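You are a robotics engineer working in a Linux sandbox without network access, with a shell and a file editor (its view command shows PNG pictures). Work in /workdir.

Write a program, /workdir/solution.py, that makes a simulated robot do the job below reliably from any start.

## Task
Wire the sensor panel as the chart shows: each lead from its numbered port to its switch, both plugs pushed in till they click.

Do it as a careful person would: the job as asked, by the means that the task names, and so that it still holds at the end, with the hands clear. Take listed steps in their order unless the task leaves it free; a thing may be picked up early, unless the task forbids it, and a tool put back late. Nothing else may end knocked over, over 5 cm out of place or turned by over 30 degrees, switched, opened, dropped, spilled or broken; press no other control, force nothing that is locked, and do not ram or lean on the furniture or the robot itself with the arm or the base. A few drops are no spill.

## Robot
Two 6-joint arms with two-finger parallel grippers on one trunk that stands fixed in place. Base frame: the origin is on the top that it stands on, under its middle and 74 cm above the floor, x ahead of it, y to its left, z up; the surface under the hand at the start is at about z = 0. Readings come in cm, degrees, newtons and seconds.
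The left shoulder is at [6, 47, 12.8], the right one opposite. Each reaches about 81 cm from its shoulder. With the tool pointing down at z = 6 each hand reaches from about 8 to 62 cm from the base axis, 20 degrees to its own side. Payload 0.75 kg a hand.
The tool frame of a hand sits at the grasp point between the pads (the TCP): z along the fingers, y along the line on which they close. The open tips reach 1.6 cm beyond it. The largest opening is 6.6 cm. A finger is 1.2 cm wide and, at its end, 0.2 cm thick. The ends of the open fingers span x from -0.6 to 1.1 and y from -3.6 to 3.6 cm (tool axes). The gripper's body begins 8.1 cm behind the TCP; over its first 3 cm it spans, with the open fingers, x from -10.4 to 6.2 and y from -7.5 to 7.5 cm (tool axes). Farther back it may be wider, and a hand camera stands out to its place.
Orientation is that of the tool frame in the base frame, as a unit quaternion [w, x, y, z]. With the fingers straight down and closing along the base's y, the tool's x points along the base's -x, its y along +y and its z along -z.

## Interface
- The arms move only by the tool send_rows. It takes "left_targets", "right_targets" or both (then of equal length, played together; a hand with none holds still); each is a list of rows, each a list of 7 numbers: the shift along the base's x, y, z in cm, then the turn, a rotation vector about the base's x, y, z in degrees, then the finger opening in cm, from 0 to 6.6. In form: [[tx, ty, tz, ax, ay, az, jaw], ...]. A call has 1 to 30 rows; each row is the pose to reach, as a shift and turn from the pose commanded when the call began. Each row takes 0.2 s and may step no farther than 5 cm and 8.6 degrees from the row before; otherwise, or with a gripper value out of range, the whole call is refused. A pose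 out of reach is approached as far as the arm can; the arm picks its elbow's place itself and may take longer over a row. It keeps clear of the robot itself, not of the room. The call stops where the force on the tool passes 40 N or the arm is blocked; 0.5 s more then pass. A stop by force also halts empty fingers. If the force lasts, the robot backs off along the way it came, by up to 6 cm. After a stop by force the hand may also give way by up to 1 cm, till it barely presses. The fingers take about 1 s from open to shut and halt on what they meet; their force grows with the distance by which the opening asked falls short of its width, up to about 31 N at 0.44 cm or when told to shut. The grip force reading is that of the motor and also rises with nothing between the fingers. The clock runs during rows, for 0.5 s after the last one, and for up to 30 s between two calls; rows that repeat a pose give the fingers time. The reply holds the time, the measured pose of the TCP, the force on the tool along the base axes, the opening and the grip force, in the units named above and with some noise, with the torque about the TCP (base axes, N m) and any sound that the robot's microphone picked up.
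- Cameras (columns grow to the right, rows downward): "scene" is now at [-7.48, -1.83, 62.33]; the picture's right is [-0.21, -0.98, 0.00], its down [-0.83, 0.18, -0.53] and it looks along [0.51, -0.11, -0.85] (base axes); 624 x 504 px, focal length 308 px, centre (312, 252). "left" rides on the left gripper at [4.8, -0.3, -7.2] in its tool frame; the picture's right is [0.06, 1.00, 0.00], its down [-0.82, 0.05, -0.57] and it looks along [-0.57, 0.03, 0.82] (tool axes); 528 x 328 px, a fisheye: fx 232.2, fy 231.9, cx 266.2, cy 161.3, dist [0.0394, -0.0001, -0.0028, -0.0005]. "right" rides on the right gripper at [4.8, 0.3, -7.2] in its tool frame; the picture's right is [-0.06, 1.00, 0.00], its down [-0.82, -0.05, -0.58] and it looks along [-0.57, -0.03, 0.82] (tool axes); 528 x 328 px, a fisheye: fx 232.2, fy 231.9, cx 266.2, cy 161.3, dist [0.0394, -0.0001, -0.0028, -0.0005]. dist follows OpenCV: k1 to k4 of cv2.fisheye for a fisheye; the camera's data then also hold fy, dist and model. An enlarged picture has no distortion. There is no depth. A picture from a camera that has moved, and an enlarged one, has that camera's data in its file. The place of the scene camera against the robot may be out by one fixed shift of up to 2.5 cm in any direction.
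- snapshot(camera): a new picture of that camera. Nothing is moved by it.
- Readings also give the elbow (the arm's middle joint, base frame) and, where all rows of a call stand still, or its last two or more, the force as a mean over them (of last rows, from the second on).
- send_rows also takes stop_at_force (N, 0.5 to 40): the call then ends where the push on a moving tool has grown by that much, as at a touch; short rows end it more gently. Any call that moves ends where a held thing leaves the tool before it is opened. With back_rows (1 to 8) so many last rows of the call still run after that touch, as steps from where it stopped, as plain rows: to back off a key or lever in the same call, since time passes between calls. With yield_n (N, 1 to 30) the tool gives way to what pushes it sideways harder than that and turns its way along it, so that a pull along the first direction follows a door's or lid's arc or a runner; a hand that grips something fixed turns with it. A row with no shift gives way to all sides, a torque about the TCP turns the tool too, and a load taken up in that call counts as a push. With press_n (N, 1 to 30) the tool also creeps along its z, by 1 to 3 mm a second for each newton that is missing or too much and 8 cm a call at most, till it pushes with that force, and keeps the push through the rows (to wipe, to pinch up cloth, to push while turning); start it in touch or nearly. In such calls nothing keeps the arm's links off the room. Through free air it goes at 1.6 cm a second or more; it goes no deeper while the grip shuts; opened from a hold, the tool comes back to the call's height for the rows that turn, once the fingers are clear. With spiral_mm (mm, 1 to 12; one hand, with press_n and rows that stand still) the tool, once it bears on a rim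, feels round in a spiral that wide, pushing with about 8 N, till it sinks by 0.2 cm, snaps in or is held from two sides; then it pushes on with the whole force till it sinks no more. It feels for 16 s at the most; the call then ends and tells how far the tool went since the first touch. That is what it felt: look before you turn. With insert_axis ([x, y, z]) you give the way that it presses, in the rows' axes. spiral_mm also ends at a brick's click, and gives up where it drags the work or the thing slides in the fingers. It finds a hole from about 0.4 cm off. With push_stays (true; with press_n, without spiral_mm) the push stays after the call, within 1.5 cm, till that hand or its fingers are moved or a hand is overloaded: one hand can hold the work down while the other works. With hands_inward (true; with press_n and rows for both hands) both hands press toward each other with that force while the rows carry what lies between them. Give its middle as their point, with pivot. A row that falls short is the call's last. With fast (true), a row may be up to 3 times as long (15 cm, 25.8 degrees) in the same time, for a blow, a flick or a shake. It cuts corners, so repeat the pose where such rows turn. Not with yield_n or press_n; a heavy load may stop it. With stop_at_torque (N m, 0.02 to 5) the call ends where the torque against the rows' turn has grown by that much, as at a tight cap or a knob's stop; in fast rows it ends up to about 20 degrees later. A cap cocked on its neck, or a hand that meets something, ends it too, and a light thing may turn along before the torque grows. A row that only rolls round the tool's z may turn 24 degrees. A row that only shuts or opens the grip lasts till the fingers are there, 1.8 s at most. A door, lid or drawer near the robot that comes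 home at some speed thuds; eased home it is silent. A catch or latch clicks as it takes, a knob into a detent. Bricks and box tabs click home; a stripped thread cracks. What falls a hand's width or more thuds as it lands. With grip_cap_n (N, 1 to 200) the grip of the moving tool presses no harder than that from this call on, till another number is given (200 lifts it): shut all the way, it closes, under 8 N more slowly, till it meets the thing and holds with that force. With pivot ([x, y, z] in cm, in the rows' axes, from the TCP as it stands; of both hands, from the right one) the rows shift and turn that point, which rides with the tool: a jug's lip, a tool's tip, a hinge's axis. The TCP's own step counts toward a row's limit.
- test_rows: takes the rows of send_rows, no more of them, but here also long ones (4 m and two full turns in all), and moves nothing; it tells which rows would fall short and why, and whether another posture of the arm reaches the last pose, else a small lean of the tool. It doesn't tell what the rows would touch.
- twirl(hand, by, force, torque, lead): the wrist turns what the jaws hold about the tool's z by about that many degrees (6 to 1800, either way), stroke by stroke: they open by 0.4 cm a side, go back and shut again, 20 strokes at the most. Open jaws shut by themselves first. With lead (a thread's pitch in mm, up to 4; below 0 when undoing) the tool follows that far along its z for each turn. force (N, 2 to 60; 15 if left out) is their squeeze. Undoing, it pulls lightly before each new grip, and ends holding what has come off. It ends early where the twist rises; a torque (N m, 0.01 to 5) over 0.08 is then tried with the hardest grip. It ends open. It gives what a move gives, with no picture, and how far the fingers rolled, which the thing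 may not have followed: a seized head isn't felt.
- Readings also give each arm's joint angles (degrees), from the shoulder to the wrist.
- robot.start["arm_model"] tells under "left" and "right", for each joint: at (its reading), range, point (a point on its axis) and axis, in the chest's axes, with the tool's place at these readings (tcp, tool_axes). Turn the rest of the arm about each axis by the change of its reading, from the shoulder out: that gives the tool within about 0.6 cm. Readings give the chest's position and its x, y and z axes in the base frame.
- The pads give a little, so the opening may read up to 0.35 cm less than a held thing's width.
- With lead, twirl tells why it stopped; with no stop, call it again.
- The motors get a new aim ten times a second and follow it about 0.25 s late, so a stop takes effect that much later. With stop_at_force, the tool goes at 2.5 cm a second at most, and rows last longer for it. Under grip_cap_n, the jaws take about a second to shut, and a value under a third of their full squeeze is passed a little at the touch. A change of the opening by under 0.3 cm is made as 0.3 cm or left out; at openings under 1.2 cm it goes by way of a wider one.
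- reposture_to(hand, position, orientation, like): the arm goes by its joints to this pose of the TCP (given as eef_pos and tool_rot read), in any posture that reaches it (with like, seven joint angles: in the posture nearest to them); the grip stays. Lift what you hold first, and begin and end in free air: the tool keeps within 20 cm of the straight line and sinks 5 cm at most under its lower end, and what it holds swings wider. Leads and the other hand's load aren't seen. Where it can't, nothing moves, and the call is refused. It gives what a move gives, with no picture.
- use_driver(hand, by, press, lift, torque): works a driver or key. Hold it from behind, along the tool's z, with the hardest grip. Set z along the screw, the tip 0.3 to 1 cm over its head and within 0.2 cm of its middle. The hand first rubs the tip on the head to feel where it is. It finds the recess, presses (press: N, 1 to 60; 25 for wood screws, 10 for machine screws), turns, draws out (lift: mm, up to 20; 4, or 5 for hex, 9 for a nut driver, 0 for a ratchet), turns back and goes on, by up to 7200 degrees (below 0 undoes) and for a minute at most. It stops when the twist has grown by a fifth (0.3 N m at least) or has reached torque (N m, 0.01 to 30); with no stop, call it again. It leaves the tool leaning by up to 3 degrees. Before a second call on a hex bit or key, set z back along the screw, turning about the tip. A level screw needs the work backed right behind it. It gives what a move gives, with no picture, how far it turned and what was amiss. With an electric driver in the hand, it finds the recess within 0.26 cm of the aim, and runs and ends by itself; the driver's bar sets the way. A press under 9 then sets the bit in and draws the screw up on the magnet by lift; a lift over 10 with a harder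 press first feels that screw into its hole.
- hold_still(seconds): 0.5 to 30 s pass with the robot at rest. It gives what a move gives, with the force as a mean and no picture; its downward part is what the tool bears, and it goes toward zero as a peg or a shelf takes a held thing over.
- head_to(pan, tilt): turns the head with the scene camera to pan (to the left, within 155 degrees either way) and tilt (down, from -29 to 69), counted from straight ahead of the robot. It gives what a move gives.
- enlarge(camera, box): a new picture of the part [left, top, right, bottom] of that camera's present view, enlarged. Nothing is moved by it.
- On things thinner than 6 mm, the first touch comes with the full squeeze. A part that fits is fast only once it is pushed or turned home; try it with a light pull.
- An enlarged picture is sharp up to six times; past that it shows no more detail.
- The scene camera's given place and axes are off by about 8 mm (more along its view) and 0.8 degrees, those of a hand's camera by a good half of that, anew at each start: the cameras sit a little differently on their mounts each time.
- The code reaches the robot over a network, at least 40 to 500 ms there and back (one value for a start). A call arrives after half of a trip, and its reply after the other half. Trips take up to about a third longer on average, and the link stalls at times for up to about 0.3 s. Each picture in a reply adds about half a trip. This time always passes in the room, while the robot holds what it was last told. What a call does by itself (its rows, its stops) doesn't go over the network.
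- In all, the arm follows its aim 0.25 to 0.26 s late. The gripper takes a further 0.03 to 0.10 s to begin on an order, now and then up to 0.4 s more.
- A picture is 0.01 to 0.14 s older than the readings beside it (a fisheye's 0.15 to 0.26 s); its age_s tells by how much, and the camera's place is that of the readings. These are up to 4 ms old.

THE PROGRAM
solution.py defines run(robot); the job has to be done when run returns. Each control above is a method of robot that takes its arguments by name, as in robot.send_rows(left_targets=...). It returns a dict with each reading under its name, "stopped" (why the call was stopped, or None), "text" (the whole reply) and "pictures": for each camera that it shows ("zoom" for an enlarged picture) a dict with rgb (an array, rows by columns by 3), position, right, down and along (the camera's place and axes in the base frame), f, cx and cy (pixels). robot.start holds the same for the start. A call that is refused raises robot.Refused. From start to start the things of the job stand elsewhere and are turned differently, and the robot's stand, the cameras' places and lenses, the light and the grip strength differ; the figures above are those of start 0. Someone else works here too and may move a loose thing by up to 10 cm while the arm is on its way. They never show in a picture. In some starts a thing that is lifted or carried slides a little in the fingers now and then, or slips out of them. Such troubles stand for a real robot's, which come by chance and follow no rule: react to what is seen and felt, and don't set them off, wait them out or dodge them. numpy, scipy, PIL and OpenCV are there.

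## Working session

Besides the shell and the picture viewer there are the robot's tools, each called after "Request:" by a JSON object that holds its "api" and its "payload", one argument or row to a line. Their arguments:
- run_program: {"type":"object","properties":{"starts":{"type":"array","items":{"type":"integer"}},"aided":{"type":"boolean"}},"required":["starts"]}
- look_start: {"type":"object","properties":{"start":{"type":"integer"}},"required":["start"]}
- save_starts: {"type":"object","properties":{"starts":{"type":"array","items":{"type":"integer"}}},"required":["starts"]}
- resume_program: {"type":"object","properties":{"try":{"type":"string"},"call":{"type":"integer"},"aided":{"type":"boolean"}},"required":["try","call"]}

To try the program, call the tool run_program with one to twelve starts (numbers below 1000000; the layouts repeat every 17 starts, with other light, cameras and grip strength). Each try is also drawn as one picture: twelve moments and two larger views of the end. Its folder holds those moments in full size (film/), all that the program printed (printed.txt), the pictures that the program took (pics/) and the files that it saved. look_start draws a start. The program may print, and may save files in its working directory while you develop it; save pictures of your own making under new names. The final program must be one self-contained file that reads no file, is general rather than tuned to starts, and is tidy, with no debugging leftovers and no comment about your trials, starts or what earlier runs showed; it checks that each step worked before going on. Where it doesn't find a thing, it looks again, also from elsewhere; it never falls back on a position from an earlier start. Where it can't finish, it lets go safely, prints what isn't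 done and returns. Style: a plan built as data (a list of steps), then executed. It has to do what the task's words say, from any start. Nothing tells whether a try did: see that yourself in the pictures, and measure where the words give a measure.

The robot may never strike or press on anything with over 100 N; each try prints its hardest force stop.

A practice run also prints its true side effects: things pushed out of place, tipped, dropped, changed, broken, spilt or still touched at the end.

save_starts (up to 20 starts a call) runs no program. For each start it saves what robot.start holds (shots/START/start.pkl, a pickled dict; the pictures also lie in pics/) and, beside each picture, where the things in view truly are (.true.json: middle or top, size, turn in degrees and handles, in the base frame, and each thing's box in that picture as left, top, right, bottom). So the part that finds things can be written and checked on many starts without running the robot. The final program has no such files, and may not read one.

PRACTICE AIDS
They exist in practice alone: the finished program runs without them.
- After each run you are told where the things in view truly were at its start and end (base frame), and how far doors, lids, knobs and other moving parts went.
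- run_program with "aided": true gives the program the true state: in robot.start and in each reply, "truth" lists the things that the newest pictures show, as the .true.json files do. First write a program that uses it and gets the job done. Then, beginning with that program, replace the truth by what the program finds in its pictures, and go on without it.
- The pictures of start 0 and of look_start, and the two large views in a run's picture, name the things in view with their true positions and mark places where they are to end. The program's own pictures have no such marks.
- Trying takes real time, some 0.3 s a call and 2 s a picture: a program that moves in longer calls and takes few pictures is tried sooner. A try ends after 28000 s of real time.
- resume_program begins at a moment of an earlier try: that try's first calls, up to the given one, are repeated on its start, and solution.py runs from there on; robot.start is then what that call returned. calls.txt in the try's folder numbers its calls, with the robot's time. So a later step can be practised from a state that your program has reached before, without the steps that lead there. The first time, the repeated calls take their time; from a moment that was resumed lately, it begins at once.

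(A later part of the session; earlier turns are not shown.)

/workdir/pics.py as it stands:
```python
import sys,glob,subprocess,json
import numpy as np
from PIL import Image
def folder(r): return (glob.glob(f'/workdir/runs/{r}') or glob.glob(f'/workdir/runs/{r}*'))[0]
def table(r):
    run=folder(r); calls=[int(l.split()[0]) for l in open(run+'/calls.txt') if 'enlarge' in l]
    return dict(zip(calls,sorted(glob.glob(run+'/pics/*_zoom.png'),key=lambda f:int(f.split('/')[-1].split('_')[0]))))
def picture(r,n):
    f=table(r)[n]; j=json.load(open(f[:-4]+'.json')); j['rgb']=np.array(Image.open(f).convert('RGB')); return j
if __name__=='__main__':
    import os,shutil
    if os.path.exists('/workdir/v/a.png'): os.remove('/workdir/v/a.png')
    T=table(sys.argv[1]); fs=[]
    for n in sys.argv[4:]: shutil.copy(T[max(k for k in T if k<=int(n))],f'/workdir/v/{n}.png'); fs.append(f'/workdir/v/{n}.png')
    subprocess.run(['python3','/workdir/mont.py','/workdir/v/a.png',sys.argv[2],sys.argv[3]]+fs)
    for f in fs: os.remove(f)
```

View /workdir/v/a.png

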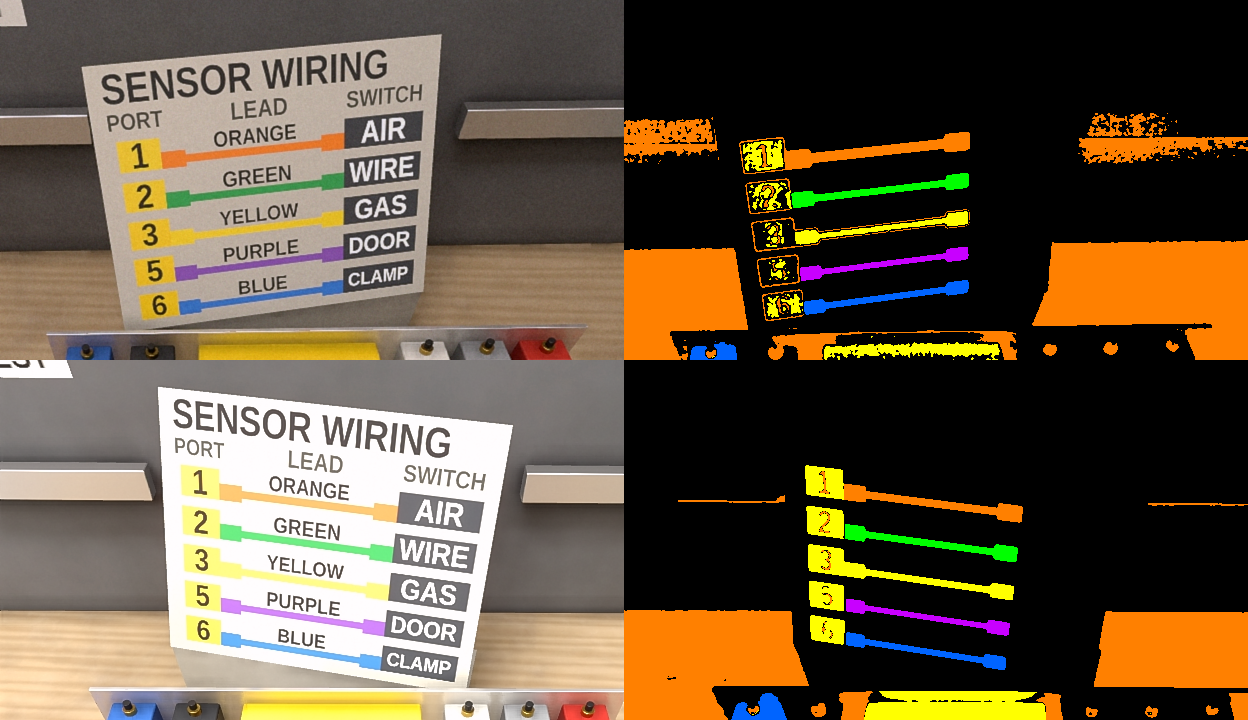

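```bash
cd /workdir && wc -l src/*.py && cat src/c_vision.py
```

```text
   91 src/a_geom.py
    3 src/all.py
  127 src/b_arm.py
  454 src/c_vision.py
  155 src/d_hand.py
    9 src/dev.py
  202 src/e_grasp.py
  626 src/f_job.py
   22 src/hooks.py
 1689 total
# ---------------------------------------------------------------- pictures

HUES = {"orange": (10, 37), "yellow": (40, 70), "green": (101, 157), "blue": (189, 245), "purple": (249, 305)}
WOOD, WOODY = np.array([188.0, 161.0, 130.0]), ("orange", "yellow")


class View:
    """A distortion-free picture with its camera."""

    def __init__(self, picture, shift=0.0, gains=1.0):
        self.rgb = (picture["rgb"] * gains).astype(np.float32)
        self.f = float(picture["f"])
        self.centre = np.array([picture["cx"], picture["cy"]], float) - 0.5
        self.position = np.array(picture["position"], float) + shift
        axes = np.array([picture["right"], picture["down"], picture["along"]], float).T
        self.axes = Rotation.from_matrix(axes).as_matrix()
        self.size = np.array(self.rgb.shape[1::-1])
        self.smooth = cv2.GaussianBlur(self.rgb, (0, 0), 0.8)
        self.hsv = cv2.cvtColor(self.smooth / 255, cv2.COLOR_RGB2HSV)

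    def pixel(self, points):
        local = (np.asarray(points) - self.position) @ self.axes
        return self.centre + self.f * local[..., :2] / np.maximum(local[..., 2:], 0.1)

    def ray(self, uv):
        n = (np.asarray(uv, float) - self.centre) / self.f
        return unit(np.concatenate([n, np.ones_like(n[..., :1])], -1) @ self.axes.T)

    def hit(self, uv, point, normal=UP):
        """Where the rays of these pixels meet a plane."""
        ray = self.ray(uv)
        return self.position + ray * (((point - self.position) @ normal) / (ray @ normal))[..., None]

    def scale(self, points):
        """Pixels to the cm at these points."""
        return self.f / ((np.asarray(points) - self.position) @ self.axes[:, 2])

    def inside(self, uv, margin=2):
        return np.all((uv > margin) & (uv < self.size - 1 - margin), -1)

    def wood(self):
        hue, saturation, value = np.moveaxis(self.hsv, -1, 0)
        return (np.abs(hue - 34) < 11) & (saturation > 0.12) & (saturation < 0.5) & (value > 0.3)

    def gains(self):
        """The factors for red, green and blue that take out the camera's colour cast, told by the wooden top."""
        gains = WOOD / np.median(np.vstack([WOOD, self.smooth[self.wood()]]), 0)
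        return gains / gains.mean()

    def tinted(self, colour, offset=0):
        return (self.hsv[..., 0] > HUES[colour][0] + offset) & (self.hsv[..., 0] < HUES[colour][1] + offset)

    def mask(self, colour, leniency=0.0):
        """Where a lead's colour is, with the paler gleams that it encloses; leniency takes in other bright, pale parts."""
        hue, saturation, value = np.moveaxis(self.hsv, -1, 0)
        tinted, least = self.tinted(colour) & (value > 0.13), 0.3
        if colour in WOODY:
            least = np.clip(np.median(np.r_[0.35, saturation[self.wood()]]) + 0.22, 0.47, 0.58) - 0.018 * np.clip(hue - 49, 0, 9)
        strong, cm = tinted & (saturation > least), self.f / self.position[2]
        enclosed = depth_in(depth_in(~strong) < 0.5 * cm) >= 0.5 * cm
        bright = tinted & (value > cv2.blur(value, (int(3 * cm),) * 2))
        return strong | (bright & (saturation > least - np.where(enclosed, 0.18, leniency)))

    def other_colours(self, colour):
        return np.any([self.mask(other) for other in HUES if other != colour], 0).astype(np.float32)


def sample(image, uv):
    """The image at an array of sub-pixel places."""
    flat = np.asarray(uv, np.float32).reshape(-1, 2)
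    grid = np.concatenate([flat, np.zeros((-len(flat) % 512, 2), np.float32)]).reshape(-1, 512, 2)
    out = cv2.remap(image, grid, None, cv2.INTER_LINEAR, borderMode=cv2.BORDER_REPLICATE)
    return out.reshape((-1,) + image.shape[2:])[:len(flat)].reshape(uv.shape[:-1] + image.shape[2:])


def disc(diameter):
    return cv2.getStructuringElement(cv2.MORPH_ELLIPSE, (int(diameter) | 1,) * 2)


def depth_in(mask):
    return cv2.distanceTransform(mask.astype(np.uint8), cv2.DIST_L2, 5)


def distance_field(mask):
    """A function from pixels to their signed distance from the mask's border."""
    field = np.where(mask, 0.5 - depth_in(mask), depth_in(~mask) - 0.5).astype(np.float32)
    field = cv2.GaussianBlur(np.clip(field, -999, 999), (0, 0), 0.8)
    return lambda uv: ndimage.map_coordinates(field, uv.T[::-1], order=1, mode="nearest")


def find_edges(view, points, tangents, reach):
    """For each model point: its pixel, the normal there, and the offset and strength of the strongest edge along it."""
    uv = view.pixel(points)
    along = unit(view.pixel(points + 0.01 * tangents) - uv)
    normal = along[:, ::-1] * [1, -1]
    t = np.arange(-reach, reach + 0.01, 0.5)
    line = uv[:, None] + t[:, None] * normal[:, None]
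    profile = sum(sample(view.smooth, line + k * along[:, None]) for k in (-1, 0, 1)) / 3
    slope = np.linalg.norm(profile[:, 2:] - profile[:, :-2], axis=-1)
    best = np.clip(np.argmax(slope * np.exp(-0.5 * (t[1:-1] / reach) ** 2), 1), 1, slope.shape[1] - 2)
    a, b, c = (slope[np.arange(len(uv)), best + k] for k in (-1, 0, 1))
    return uv, normal, t[best + 1] + 0.5 * np.clip(0.5 * (a - c) / np.minimum(a - 2 * b + c, -1e-6), -1, 1), b


def fit_edges(view, model, x, reaches, contrast, spread=np.inf):
    """Change x till the points of model(x) lie on edges of the picture; gives x and how well they do, from 0 to 1."""
    prior = np.ones(len(x)) / np.square(spread)
    for reach in reaches:
        uv, normal, miss, strength = find_edges(view, *model(x), reach)
        weight = np.clip(strength / contrast, 0, 1) * view.inside(uv)
        J = np.stack([np.sum((view.pixel(model(x + k)[0]) - uv) * normal, 1) / 1e-4 for k in 1e-4 * np.eye(len(x))], 1)
        step = np.zeros(len(x))
        for _ in range(5):
            w = weight / (1 + ((miss - J @ step) / max(reach / 6, 0.5)) ** 2)
            step = np.linalg.solve(J.T @ (w[:, None] * J) + np.diag(prior + 1), J.T @ (w * miss) - prior * x)
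        x, miss = x + step, miss - J @ step
    return x, float(np.mean(weight / (1 + (miss / 0.6) ** 2)))


def fit_fingers(view, p, R, width):
    """The shift of a hand's camera, in tool axes, that puts the fingers where the picture shows them."""
    a, b, c = np.array([[0.8, 0, 1.6], [-0.22, 0, 1.6], [-0.59, 0, -0.4]])
    edge = np.r_[np.linspace(a, b, 10)[1:-1], np.linspace(b, c, 15)[1:]]
    along = np.r_[[unit(b - a)] * 8, [unit(c - b)] * 14]
    points = np.r_[edge + [0, width / 2, 0], edge - [0, width / 2, 0]]
    grey = view.smooth.max(-1)
    dark, light = np.percentile(grey, [4, 70])
    distance = distance_field(grey < dark + 0.45 * (light - dark))

    def model(x):
        return p + (points - x) @ R.T, np.r_[along, along] @ R.T

    shift = np.zeros(3)
    for pixels in (20, 5, 1):
        shift = least_squares(lambda x: np.r_[distance(view.pixel(model(x)[0])), x], shift, loss="cauchy", f_scale=pixels).x
    return fit_edges(view, model, shift, (3, 2), 8)


# ---------------------------------------------------------------- plugs

# Along a plug, from the joint of its coloured body and its metal collar.
RADIUS, BODY, CONE, COLLAR, TIP, GRIP = 0.7, 2.43, 0.965, 1.12, 2.22, -1.3
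OUTLINE = 999


@dataclass
class Plug:
    origin: np.ndarray
    axis: np.ndarray
    score: float = 0.0

    def at(self, s):
        return self.origin + np.multiply.outer(s, self.axis)


def plug_edges(held):
    """Rows of (bounds the colour, place along the axis, radius, angle from the camera's side)."""
    span = np.linspace
    near, far = span(-60, 60, 13), np.r_[span(95, 122, 5), span(-122, -95, 5)]
    side = np.r_[span(-2.35, -2.05, 4), span(-0.25, -0.1, 2)] if held else span(-2.35, -0.15, 12)
    t = span(0.35, 0.9, 6)
    cone = -BODY - t * CONE, 0.508 - 0.178 * t
    parts = [(1, side, RADIUS, OUTLINE), (1, side, RADIUS, -OUTLINE), (1, *cone, OUTLINE), (1, *cone, -OUTLINE),
             (1, 0, 0.687, span(-70, 70, 21)), (1, 0.068 - BODY, RADIUS, far),
             (1, -BODY - CONE, 0.33, np.r_[span(100, 118, 3), span(-118, -100, 3)]),
             (0, 0.068 - BODY, RADIUS, near), (0, -BODY, 0.665, near), (0, -BODY, 0.508, near),
             (0, -BODY - CONE, 0.33, near[::2]), (0, 0.994, 0.74, near), (0, 2.1, 0.383, span(-55, 55, 9))]
    return np.vstack([np.column_stack(np.broadcast_arrays(*part)) for part in parts])


def plug_points(camera, plug, edges):
    """The model's edge points and their tangents, as seen from the camera."""
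    _, s, radius, angle = edges.T
    toward = camera - plug.origin
    toward = toward - (toward @ plug.axis) * plug.axis
    limb = np.abs(angle) == OUTLINE
    a = np.where(limb, np.sign(angle) * np.arccos(np.minimum(radius / length(toward), 1)), np.radians(angle))
    out = np.outer(np.cos(a), unit(toward)) + np.outer(np.sin(a), np.cross(plug.axis, unit(toward)))
    return plug.at(s) + radius[:, None] * out, np.where(limb[:, None], plug.axis, np.cross(plug.axis, out))


def fit_plug(view, colour, guess, held=False):
    """A plug's pose from a close view: first by its colour's border, then by all its edges."""
    edges = plug_edges(held)
    border = edges[:, 0] > 0
    mask, saturation = view.mask(colour), view.hsv[..., 1]
    if colour in WOODY and mask.any():
        mask &= saturation > 0.8 * np.median(saturation[mask])
    distance = distance_field(mask)
    left, above = across(guess.axis)

    def pose(x, score=0.0):
        return Plug(guess.origin + x[:3], unit(guess.axis + x[3] * left + x[4] * above), score)

    def model(x):
        return plug_points(view.position, pose(x), edges)

    def off_border(x):
        uv = view.pixel(model(x)[0][border])
        return np.r_[distance(uv) * view.inside(uv), x[4] / np.radians(10), 0.3 * x[:3]]

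    def refined(x, reaches):
        return fit_edges(view, model, x, reaches, np.where(border, 8, 4))

    coarse = np.zeros(5)
    for cm in (0.3, 0.08, 0):
        coarse = least_squares(off_border, coarse, loss="cauchy", f_scale=max(cm * view.scale(guess.origin), 1),
                               x_scale=[1, 1, 1, 0.3, 0.3], max_nfev=25).x
    fits = [refined(coarse + [0, 0, 0, 0, tilt], (3, 2, 2)) for tilt in np.radians([0, -2, 2, -4, 4])]
    fits += [refined(start, (10, 6, 3, 2, 2)) for start in (coarse, np.zeros(5))]
    x, score = max(fits, key=lambda fit: fit[1])
    if score < 0.6:
        ray = unit(guess.origin - view.position)
        fits += [refined(x + np.r_[depth * ray, 0, tilt], (5, 3, 2, 2)) for depth in (-0.3, -0.15, 0, 0.15, 0.3) for tilt in np.radians([-3, -1, 1, 3])]
    return pose(*max(fits, key=lambda fit: fit[1]))


def crossed(view, colour, plug, back):
    """Whether another lead lies over a plug between its tip and a place along it."""
    top = plug.at(np.arange(back, TIP - 0.1, 0.1)) + 0.35 * across(plug.axis)[1]
    return sample(view.other_colours(colour), view.pixel(top)).sum() > 2.5


def lying_plugs(view, colour, allowed, height=RADIUS):
    """Plugs of a colour that lie level where allowed(points) holds, best first."""
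    mask = view.mask(colour)
    thick = depth_in(mask)
    v, u = np.nonzero(thick > 1)
    seeds = view.hit(np.c_[u, v], height * UP)
    seeds = seeds[(thick[v, u] > 0.36 * view.scale(seeds)) & (view.scale(seeds) > 0) & allowed(seeds)]
    if not len(seeds):
        return []
    seeds = seeds[np.unique(np.round(seeds[:, :2] / 0.3), axis=0, return_index=True)[1]]
    seeds = seeds[::len(seeds) // 400 + 1]
    paint = cv2.GaussianBlur(mask.astype(np.float32), (0, 0), 0.6)
    metal = np.clip((0.45 - view.hsv[..., 1]) / 0.3, 0, 1).astype(np.float32) * (1 - paint)
    # Probes: along the axis, beside it, toward the camera, weight of colour, weight of metal.
    probes = np.array([(s, side, 0, 1, 0) for s in (-2.3, -1.8, -1.3, -0.8, -0.3) for side in (-0.48, 0, 0.48)]
                      + [(s, side, 0, -1, 0) for s in (-3.2, -2.2, -1.2, -0.2) for side in (-0.98, 0.98)]
                      + [(s, 0, 0, 1, 0) for s in (-2.8, -3.2, -3.7, -4.2)]
                      + [(s, side, 0.6, -1.5, 0.7) for s in (0.25, 0.8) for side in (-0.4, 0, 0.4)]
                      + [(1.6, 0, 0.35, -2, 0.5), (-0.2, 0, 0.7, 2, 0)])

    def score(middles, headings):
        axis = level(headings)
        side = unit(np.cross(axis, view.position - middles))
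        points = (middles[:, None] + (probes[:, :1] - GRIP) * axis[:, None] + probes[:, 1:2] * side[:, None]
                  + probes[:, 2:3] * np.cross(side, axis)[:, None])
        uv = view.pixel(points)
        total = sample(paint, uv) @ probes[:, 3] + sample(metal, uv) @ probes[:, 4]
        return total / np.maximum(probes[:, 3:], 0).sum() * view.inside(uv[:, 7])

    headings = np.arange(-180, 180, 15.0)
    scores = score(np.repeat(seeds, len(headings), 0), np.tile(headings, len(seeds))).reshape(len(seeds), -1)
    steps = np.array(list(product((-1, 0, 1), repeat=3)))
    plugs = []
    while len(plugs) < 4 and scores.max() > 0.3:
        i, j = np.unravel_index(np.argmax(scores), scores.shape)
        middle, heading = seeds[i], headings[j]
        for size in (0.2, 0.15, 0.1, 0.05):
            middles, turned = middle + steps * [size, size, 0], heading + 35 * size * steps[:, 2]
            near = score(middles, turned)
            best = near > near.max() - 0.01
            middle, heading = middles[best].mean(0), turned[best].mean()
        plugs.append(Plug(middle - GRIP * level(heading), level(heading), float(near.max())))
        scores[np.linalg.norm(seeds - seeds[i], axis=1) < 2.2] = 0
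    return sorted(plugs, key=lambda plug: -plug.score)


# ---------------------------------------------------------------- sockets

RING, HOLE, SOCKET_HEIGHT = 0.9365, 0.44, 5.0


def find_holes(view, point):
    """Dark round holes about as far away as the point, placed by their apparent size."""
    scale = view.scale(point)
    grey = view.smooth.max(-1)
    around = cv2.morphologyEx(grey, cv2.MORPH_CLOSE, disc(1.3 * scale))
    holes = []
    for share in (0.55, 0.4, 0.7):
        dark = (grey < share * around).astype(np.uint8)
        for contour in cv2.findContours(dark, cv2.RETR_EXTERNAL, cv2.CHAIN_APPROX_NONE)[0]:
            if len(contour) < 10:
                continue
            centre, sides, _ = cv2.fitEllipse(contour)
            small, large = sorted(sides)
            if (0.5 < large / (2 * HOLE * scale) < 1.5 and small > 0.4 * large
                    and abs(cv2.contourArea(contour) / (np.pi * small * large / 4) - 1) < 0.08
                    and all(length(centre - view.pixel(other)) > large / 2 for other in holes)):
                holes.append(view.position + view.ray(centre) * view.f * 2 * HOLE / large)
    return np.reshape(holes, (-1, 3))


def ringed(view, centres, normal):
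    """Whether a grey ring lies round each of these places on the panel's face."""
    left, above = across(normal)
    a = np.radians(np.arange(0, 360, 20))[:, None]
    uv = view.pixel(centres[:, None] + 0.7 * (np.cos(a) * left + np.sin(a) * above))
    colours = sample(view.smooth, uv)
    hole = sample(view.smooth, view.pixel(centres)).max(-1)[:, None]
    pale = (colours.min(-1) > 0.55 * colours.max(-1)) & (colours.max(-1) > 1.3 * hole)
    return pale.mean(1) > 0.75


def fit_ring(view, centre, normal, tilt_spread, arc=(0, 360)):
    """Centre and normal of a socket from the edges of its ring and its hole, and how well they fit."""
    left, above = across(normal)
    outer, inner = np.arange(*arc, 5.0), np.arange(*arc, 10.0)
    a = np.radians(np.r_[outer, inner])[:, None]
    radius = np.repeat([RING, HOLE], [len(outer), len(inner)])[:, None]

    def facing(x):
        return unit(normal + x[3] * left + x[4] * above)

    def model(x):
        u, v = across(facing(x))
        return centre + x[:3] + radius * (np.cos(a) * u + np.sin(a) * v), np.cos(a) * v - np.sin(a) * u

    reaches = [max(cm * view.scale(centre), 2.5) for cm in (0.2, 0.12, 0.06, 0)]
    x, score = fit_edges(view, model, np.zeros(5), reaches, 4, [1, 1, 1, *np.radians([tilt_spread] * 2)])
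    return centre + x[:3], facing(x), score


def find_sockets(views, near):
    """The row of sockets from left to right, the view that shows each, and the way into them."""
    found = []
    for view in views:
        centres = view.hit(view.pixel(find_holes(view, near)), SOCKET_HEIGHT * UP)
        if len(centres):
            found += [(c, view) for c in centres[ringed(view, centres, level(0))]]
    points = np.reshape([c for c, _ in found], (-1, 3))
    rows = [np.abs((points - a) @ across(unit(b - a))[0]) < 0.4
            for a, b in product(points, points) if b[1] - a[1] > 15]
    if not rows:
        raise Trouble("no row of sockets in view")
    row = max(rows, key=np.sum)
    sockets = []
    for centre, view in sorted((f for f, ok in zip(found, row) if ok), key=lambda f: -f[0][1]):
        whole = view.inside(view.pixel(centre + box_corners([0, -3, 0], [0, 3, 4]))).all()
        if whole and not (sockets and length(centre - sockets[-1][0]) < 1.5):
            sockets.append((centre, view))
    slope = np.polyfit(points[row, 1], points[row, 0], 1)[0]
    return sockets, unit([1, -slope, 0])


# ---------------------------------------------------------------- reading

GLARE = 6  # The bright chart's red is cut off in a picture, which raises its warm hues.


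def glyph(patch, framed=False):
    """The print on a plain patch, cut to its bounds, at a few slants; compared by dot product."""
    ink = np.linalg.norm(patch - np.median(patch, (0, 1)), axis=-1)
    ink = np.clip(ink / np.percentile(ink, 97), 0, 1).astype(np.float32)
    labels = ndimage.label(ink > 0.55)[0]
    rows, columns = ink.shape
    middle = np.intersect1d(labels[int(0.4 * rows):int(0.6 * rows)], labels[:, int(0.1 * columns):int(0.9 * columns)])
    rim = np.r_[0, labels[:, 0], labels[:, -1], np.union1d(labels[:2], labels[-2:]) * framed]
    v, u = np.nonzero(np.isin(labels, np.setdiff1d(middle, rim)))
    if len(v) < 10:
        raise Trouble("a label can't be read")
    forms = []
    for slant in (-0.12, -0.06, 0, 0.06, 0.12):
        upright = u - slant * v
        x, y = np.meshgrid(np.linspace(upright.min(), upright.max(), 64), np.linspace(v.min(), v.max(), 24))
        form = cv2.GaussianBlur(sample(ink, np.stack([x + slant * y, y], -1)), (0, 0), 1.2).ravel()
        forms.append(unit(form - form.mean()))
    return np.array(forms)


def socket_label(view, centre, normal):
    """Whether a socket is a port of the yellow hub, and the print above it."""
    left = across(normal)[0]

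    def patch(half_width):
        u, v = np.meshgrid(np.arange(half_width, -half_width, -0.04), np.arange(3.8, 1.05, -0.04))
        return view.pixel(centre + u[..., None] * left + v[..., None] * UP)

    port = sample(view.mask("yellow").astype(np.float32), patch(1.4)).mean() > 0.5
    return port, glyph(sample(view.rgb, patch(1.4 if port else 2.7)), framed=not port)


def sockets_in(view, near, normal, labels):
    """The sockets in a close view as (centre, normal, index of its label or None)."""
    found = []
    for hole in find_holes(view, near):
        fits = [fit_ring(view, start, normal, 5) for start in (hole, view.hit(view.pixel(hole), near, normal))]
        centre, facing, score = max(fits, key=lambda fit: fit[2])
        if score > 0.45 and abs(centre[2] - SOCKET_HEIGHT) < 2.5:
            try:
                port, forms = socket_label(view, centre, normal)
                likeness = [(forms @ label.T).max() * (kind == port) for kind, label in labels]
            except Trouble:
                likeness = [0]
            note("   socket", centre - near, int(np.argmax(likeness)), float(max(likeness)))
            found.append((centre, facing, np.argmax(likeness) if max(likeness) > 0.9 else None))
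    return found


def plates(view, mask, scale, least_width, most_width):
    """Printed rectangles in a mask from top to bottom, each as (middle pixel, glyph)."""
    out = []
    whole = cv2.morphologyEx(mask.astype(np.uint8), cv2.MORPH_CLOSE, np.ones((1, int(0.8 * scale) | 1)))
    for contour in cv2.findContours(whole, cv2.RETR_LIST, cv2.CHAIN_APPROX_SIMPLE)[0]:
        if not 8 < cv2.contourArea(contour) / scale ** 2 < 150:
            continue
        filled = cv2.drawContours(np.zeros(mask.shape, np.uint8), [contour], 0, 1, -1)
        v, u = np.nonzero(cv2.morphologyEx(filled, cv2.MORPH_OPEN, np.ones((int(2.6 * scale) | 1, 3))))
        if not len(v) or mask[v, u].mean() < 0.5:
            continue
        corners = np.array([(u[k], v[k]) for k in (np.argmin(u + v), np.argmax(u - v), np.argmax(u + v), np.argmin(u - v))], np.float32)
        if not least_width < length(corners[1] - corners[0]) / scale < most_width or np.ptp(v) > 7.5 * scale:
            continue
        frame = np.float32([[-1, -1], [120, -1], [120, 60], [-1, 60]])
        patch = cv2.warpPerspective(view.rgb, cv2.getPerspectiveTransform(corners, frame), (120, 60))
        out.append((corners.mean(0), patch))
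    return sorted(out, key=lambda plate: plate[0][1])


def read_chart(view, near):
    """The chart's rows as (colour, port's glyph, switch's glyph)."""
    scale = view.scale(near)
    masks = {colour: (view.tinted(colour, GLARE) & (view.hsv[..., 1] > 0.28)).astype(np.float32) for colour in HUES}
    grey = view.smooth.max(-1)
    dark = (grey < 0.62 * cv2.morphologyEx(grey, cv2.MORPH_CLOSE, np.ones((int(7 * scale), 1)))) & (view.hsv[..., 1] < 0.5)
    ports, switches = plates(view, masks["yellow"] > 0, scale, 3, 8), plates(view, dark, scale, 7, 14)
    rows = []
    for colour, mask in masks.items():
        band = cv2.dilate(mask, np.ones((int(2.4 * scale) | 1, 1)))
        lines = [(sample(band, np.linspace(a[0], b[0], 40)[7:30]).mean(), a[1], b[1])
                 for a, b in product(ports, switches) if b[0][0] - a[0][0] > 15 * scale]
        share, port, switch = max(lines, key=lambda line: line[0], default=(0, None, None))
        if share > 0.7:
            rows.append((colour, glyph(port), glyph(switch)))
    if not rows or len(rows) < min(len(ports), len(switches)):
        raise Trouble("the chart can't be read")
    return rows


def match_labels(printed, labels):
    """For each printed glyph the key of the label that looks like it."""
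    keys = list(labels)
    if len(keys) < len(printed):
        raise Trouble("not all sockets were found")
    likeness = np.array([[(forms @ labels[key].T).max() for key in keys] for forms in printed])
    rows, columns = linear_sum_assignment(-likeness)
    note('likeness', np.sort(likeness, 1)[:, -2:].ravel())
    by_elimination = int(len(keys) == len(printed) > 1)
    if np.sort(likeness[rows, columns])[by_elimination] < 0.5:
        raise Trouble("the chart's labels don't match the panel's")
    return [keys[c] for c in columns]
```

```bash
cd /workdir && cat /tmp/t9.py; cat dev/offline.py; cat build.py; cat sm.sh
```

```text
exec(open('/workdir/src/all.py').read())
import pics,re
from PIL import Image
old=dict(globals()); exec(open('/tmp/c_old2.py').read(),old)
def first(run,s):
    j=json.load(open(f'{run}/pics/000_{s}.json')); j['rgb']=np.array(Image.open(f'{run}/pics/000_{s}.png').convert('RGB')); return j
tot=Counter()
for run in sorted(glob.glob('runs/03[2356]_*')):
    r=run.split('/')[-1]; log=open(run+'/log.txt').read(); T=pics.table(r); g=View(first(run,'scene')).gains()
    n=int(re.search(r'\[(\d+)\] == read_panel',log)[1]); ks=[k for k in sorted(T) if k>n][:3]
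    vs=[View(pics.picture(r,k),0,g) for k in ks]
    m=re.search(r"wiring (\{.*\}) \[(.*)\] (\S+)",log); x=float(m[2].split()[0]) if m else {'036_start39':43,'036_start42':38}[r]
    hub=vs[2].hit(vs[2].centre,np.array([x+17,0,0.]),np.array([1,0,0.])); hub=np.array([x,hub[1],7])
    try:
        found,normal=find_sockets(vs[:2],hub); labels=[socket_label(v,c,normal) for c,v in found]; rows=read_chart(vs[2],hub+[18,0,12])
        cs,ps,ss=zip(*rows); ps=match_labels(ps,{k:f for k,(p,f) in enumerate(labels) if p}); ss=match_labels(ss,{k:f for k,(p,f) in enumerate(labels) if not p})
        w={c:(s,p) for c,p,s in zip(cs,ps,ss)}
    except Trouble as t: print(r,t); continue
    if w!={'orange': (1, 2), 'yellow': (0, 4), 'green': (7, 3), 'blue': (8, 6), 'purple': (9, 5)} or len(found)!=10: print(r,'WRONG',w,len(found))
    tot['ok']+=1
    if not m: continue
    tot['d']=max(tot['d'],length(found[0][0]-np.array(m[2].split(),float)))
    a=int(re.search(r'\[(\d+)\] == measure_panel',log)[1]); b=int(re.search(r'\[(\d+)\] == survey',log)[1])
    res=[]
    for k in [k for k in T if a<k<=b]:
        p=pics.picture(r,k); side='left' if p['position'][1]>0 else 'right'; v=View(p,0,View(first(run,side)).gains()); ov=old['View'](p)
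        near=np.array([x+1.2,v.position[1],5])
        res.append((sum(l is not None for *_,l in old['sockets_in'](ov,near,normal,labels)),sum(l is not None for *_,l in sockets_in(v,near,normal,labels))))
        tot['old']+=res[-1][0]; tot['new']+=res[-1][1]
    if min(b for a,b in res)<2: print(r,res)
print(tot)
exec(open('/workdir/src/all.py').read())
import pics,pickle,re,glob
class FakeRobot:
    class Refused(Exception): pass
    def __init__(s): s.start=pickle.load(open(sorted(glob.glob('/workdir/shots/*/start.pkl'))[0],'rb'))
def offline(run, n, plugged, gaze=0):
    """Job after the survey whose zooms are the first two after call n."""
    log=open(pics.folder(run)+'/log.txt').read()
    m=re.search(r"wiring (\{.*\}) \[(.*)\] (\S+)",log); wiring=eval(m[1]); first=np.array(m[2].split(),float); normal=level(float(m[3]))
    shift=np.array(re.search(r"scene shift \[(.*?)\]",log)[1].split(),float)
    job=Job(FakeRobot()); job.wiring=wiring
    ys=np.array([0,8,16.5,19.9,23.3,30.1,33.5,42,49.5,57])
    job.panel=Panel(first+shift-np.outer(ys,across(normal)[0]),normal,None); job.panel.plugged=dict(plugged)
    T=pics.table(run); ks=[k for k in sorted(T) if k>n][:2]
    views=[View(pics.picture(run,k),shift) for k in ks]
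    job.park=lambda:None; job.turn_head=lambda g:None; job.first_gaze=0; job.zoom=lambda a,b:views.pop(0); job.can_reach=lambda g:True
    job.survey(1)
    return job
BGR=dict(orange=(0,128,255),yellow=(0,200,200),green=(0,160,0),blue=(255,80,0),purple=(200,0,160))
def topmap(job,marks=()):
    im=np.full((330,620,3),255,np.uint8); P=lambda p:(int(310-6*p[1]),int(320-6*p[0]))
    for g in range(-50,51,10):
        cv2.line(im,P((0,g)),P((50,g)),(225,)*3); cv2.line(im,P((g,-50)),P((g,50)),(225,)*3)
    for c,pts in job.cords.items():
        for p in pts: cv2.circle(im,P(p),1,BGR[c],-1)
    for s in job.panel.sockets: cv2.circle(im,P(s),3,(0,0,0),1)
    for m in marks: cv2.drawMarker(im,P(m),(0,0,0),cv2.MARKER_TILTED_CROSS,8)
    return im
import glob,sys,re,py_compile,ast
src='\n\n'.join(open(f).read().rstrip('\n')+'\n' for f in sorted(glob.glob('/workdir/src/[a-z]_*.py')))
if 'final' in sys.argv:
    src=''.join(l for l in src.splitlines(True) if not l.lstrip().startswith('note('))
    src=src.replace('except Trouble as trouble:\n                break','except Trouble:\n                break')
else:
    for f in sys.argv[1:]: src+='\n'+open(f).read()
    src+=open('/workdir/src/hooks.py').read()
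open('/workdir/solution.py','w').write(src); py_compile.compile('/workdir/solution.py',doraise=True)
#!/bin/bash
# one-line summaries: sm.sh RUNPREFIX
for d in /workdir/runs/$1*; do echo "--- $(basename $d) picks $(grep -c '\] pick' $d/log.txt) tugs $(grep -c '\] tug' $d/log.txt) lays $(grep -c '\] lay' $d/log.txt) $(grep -o 'end t.*' $d/log.txt)"
grep -E '!!|heard: [^s]|Traceback|seat .*\{[0-9]' $d/log.txt | cut -c1-${w:-150}; done
```

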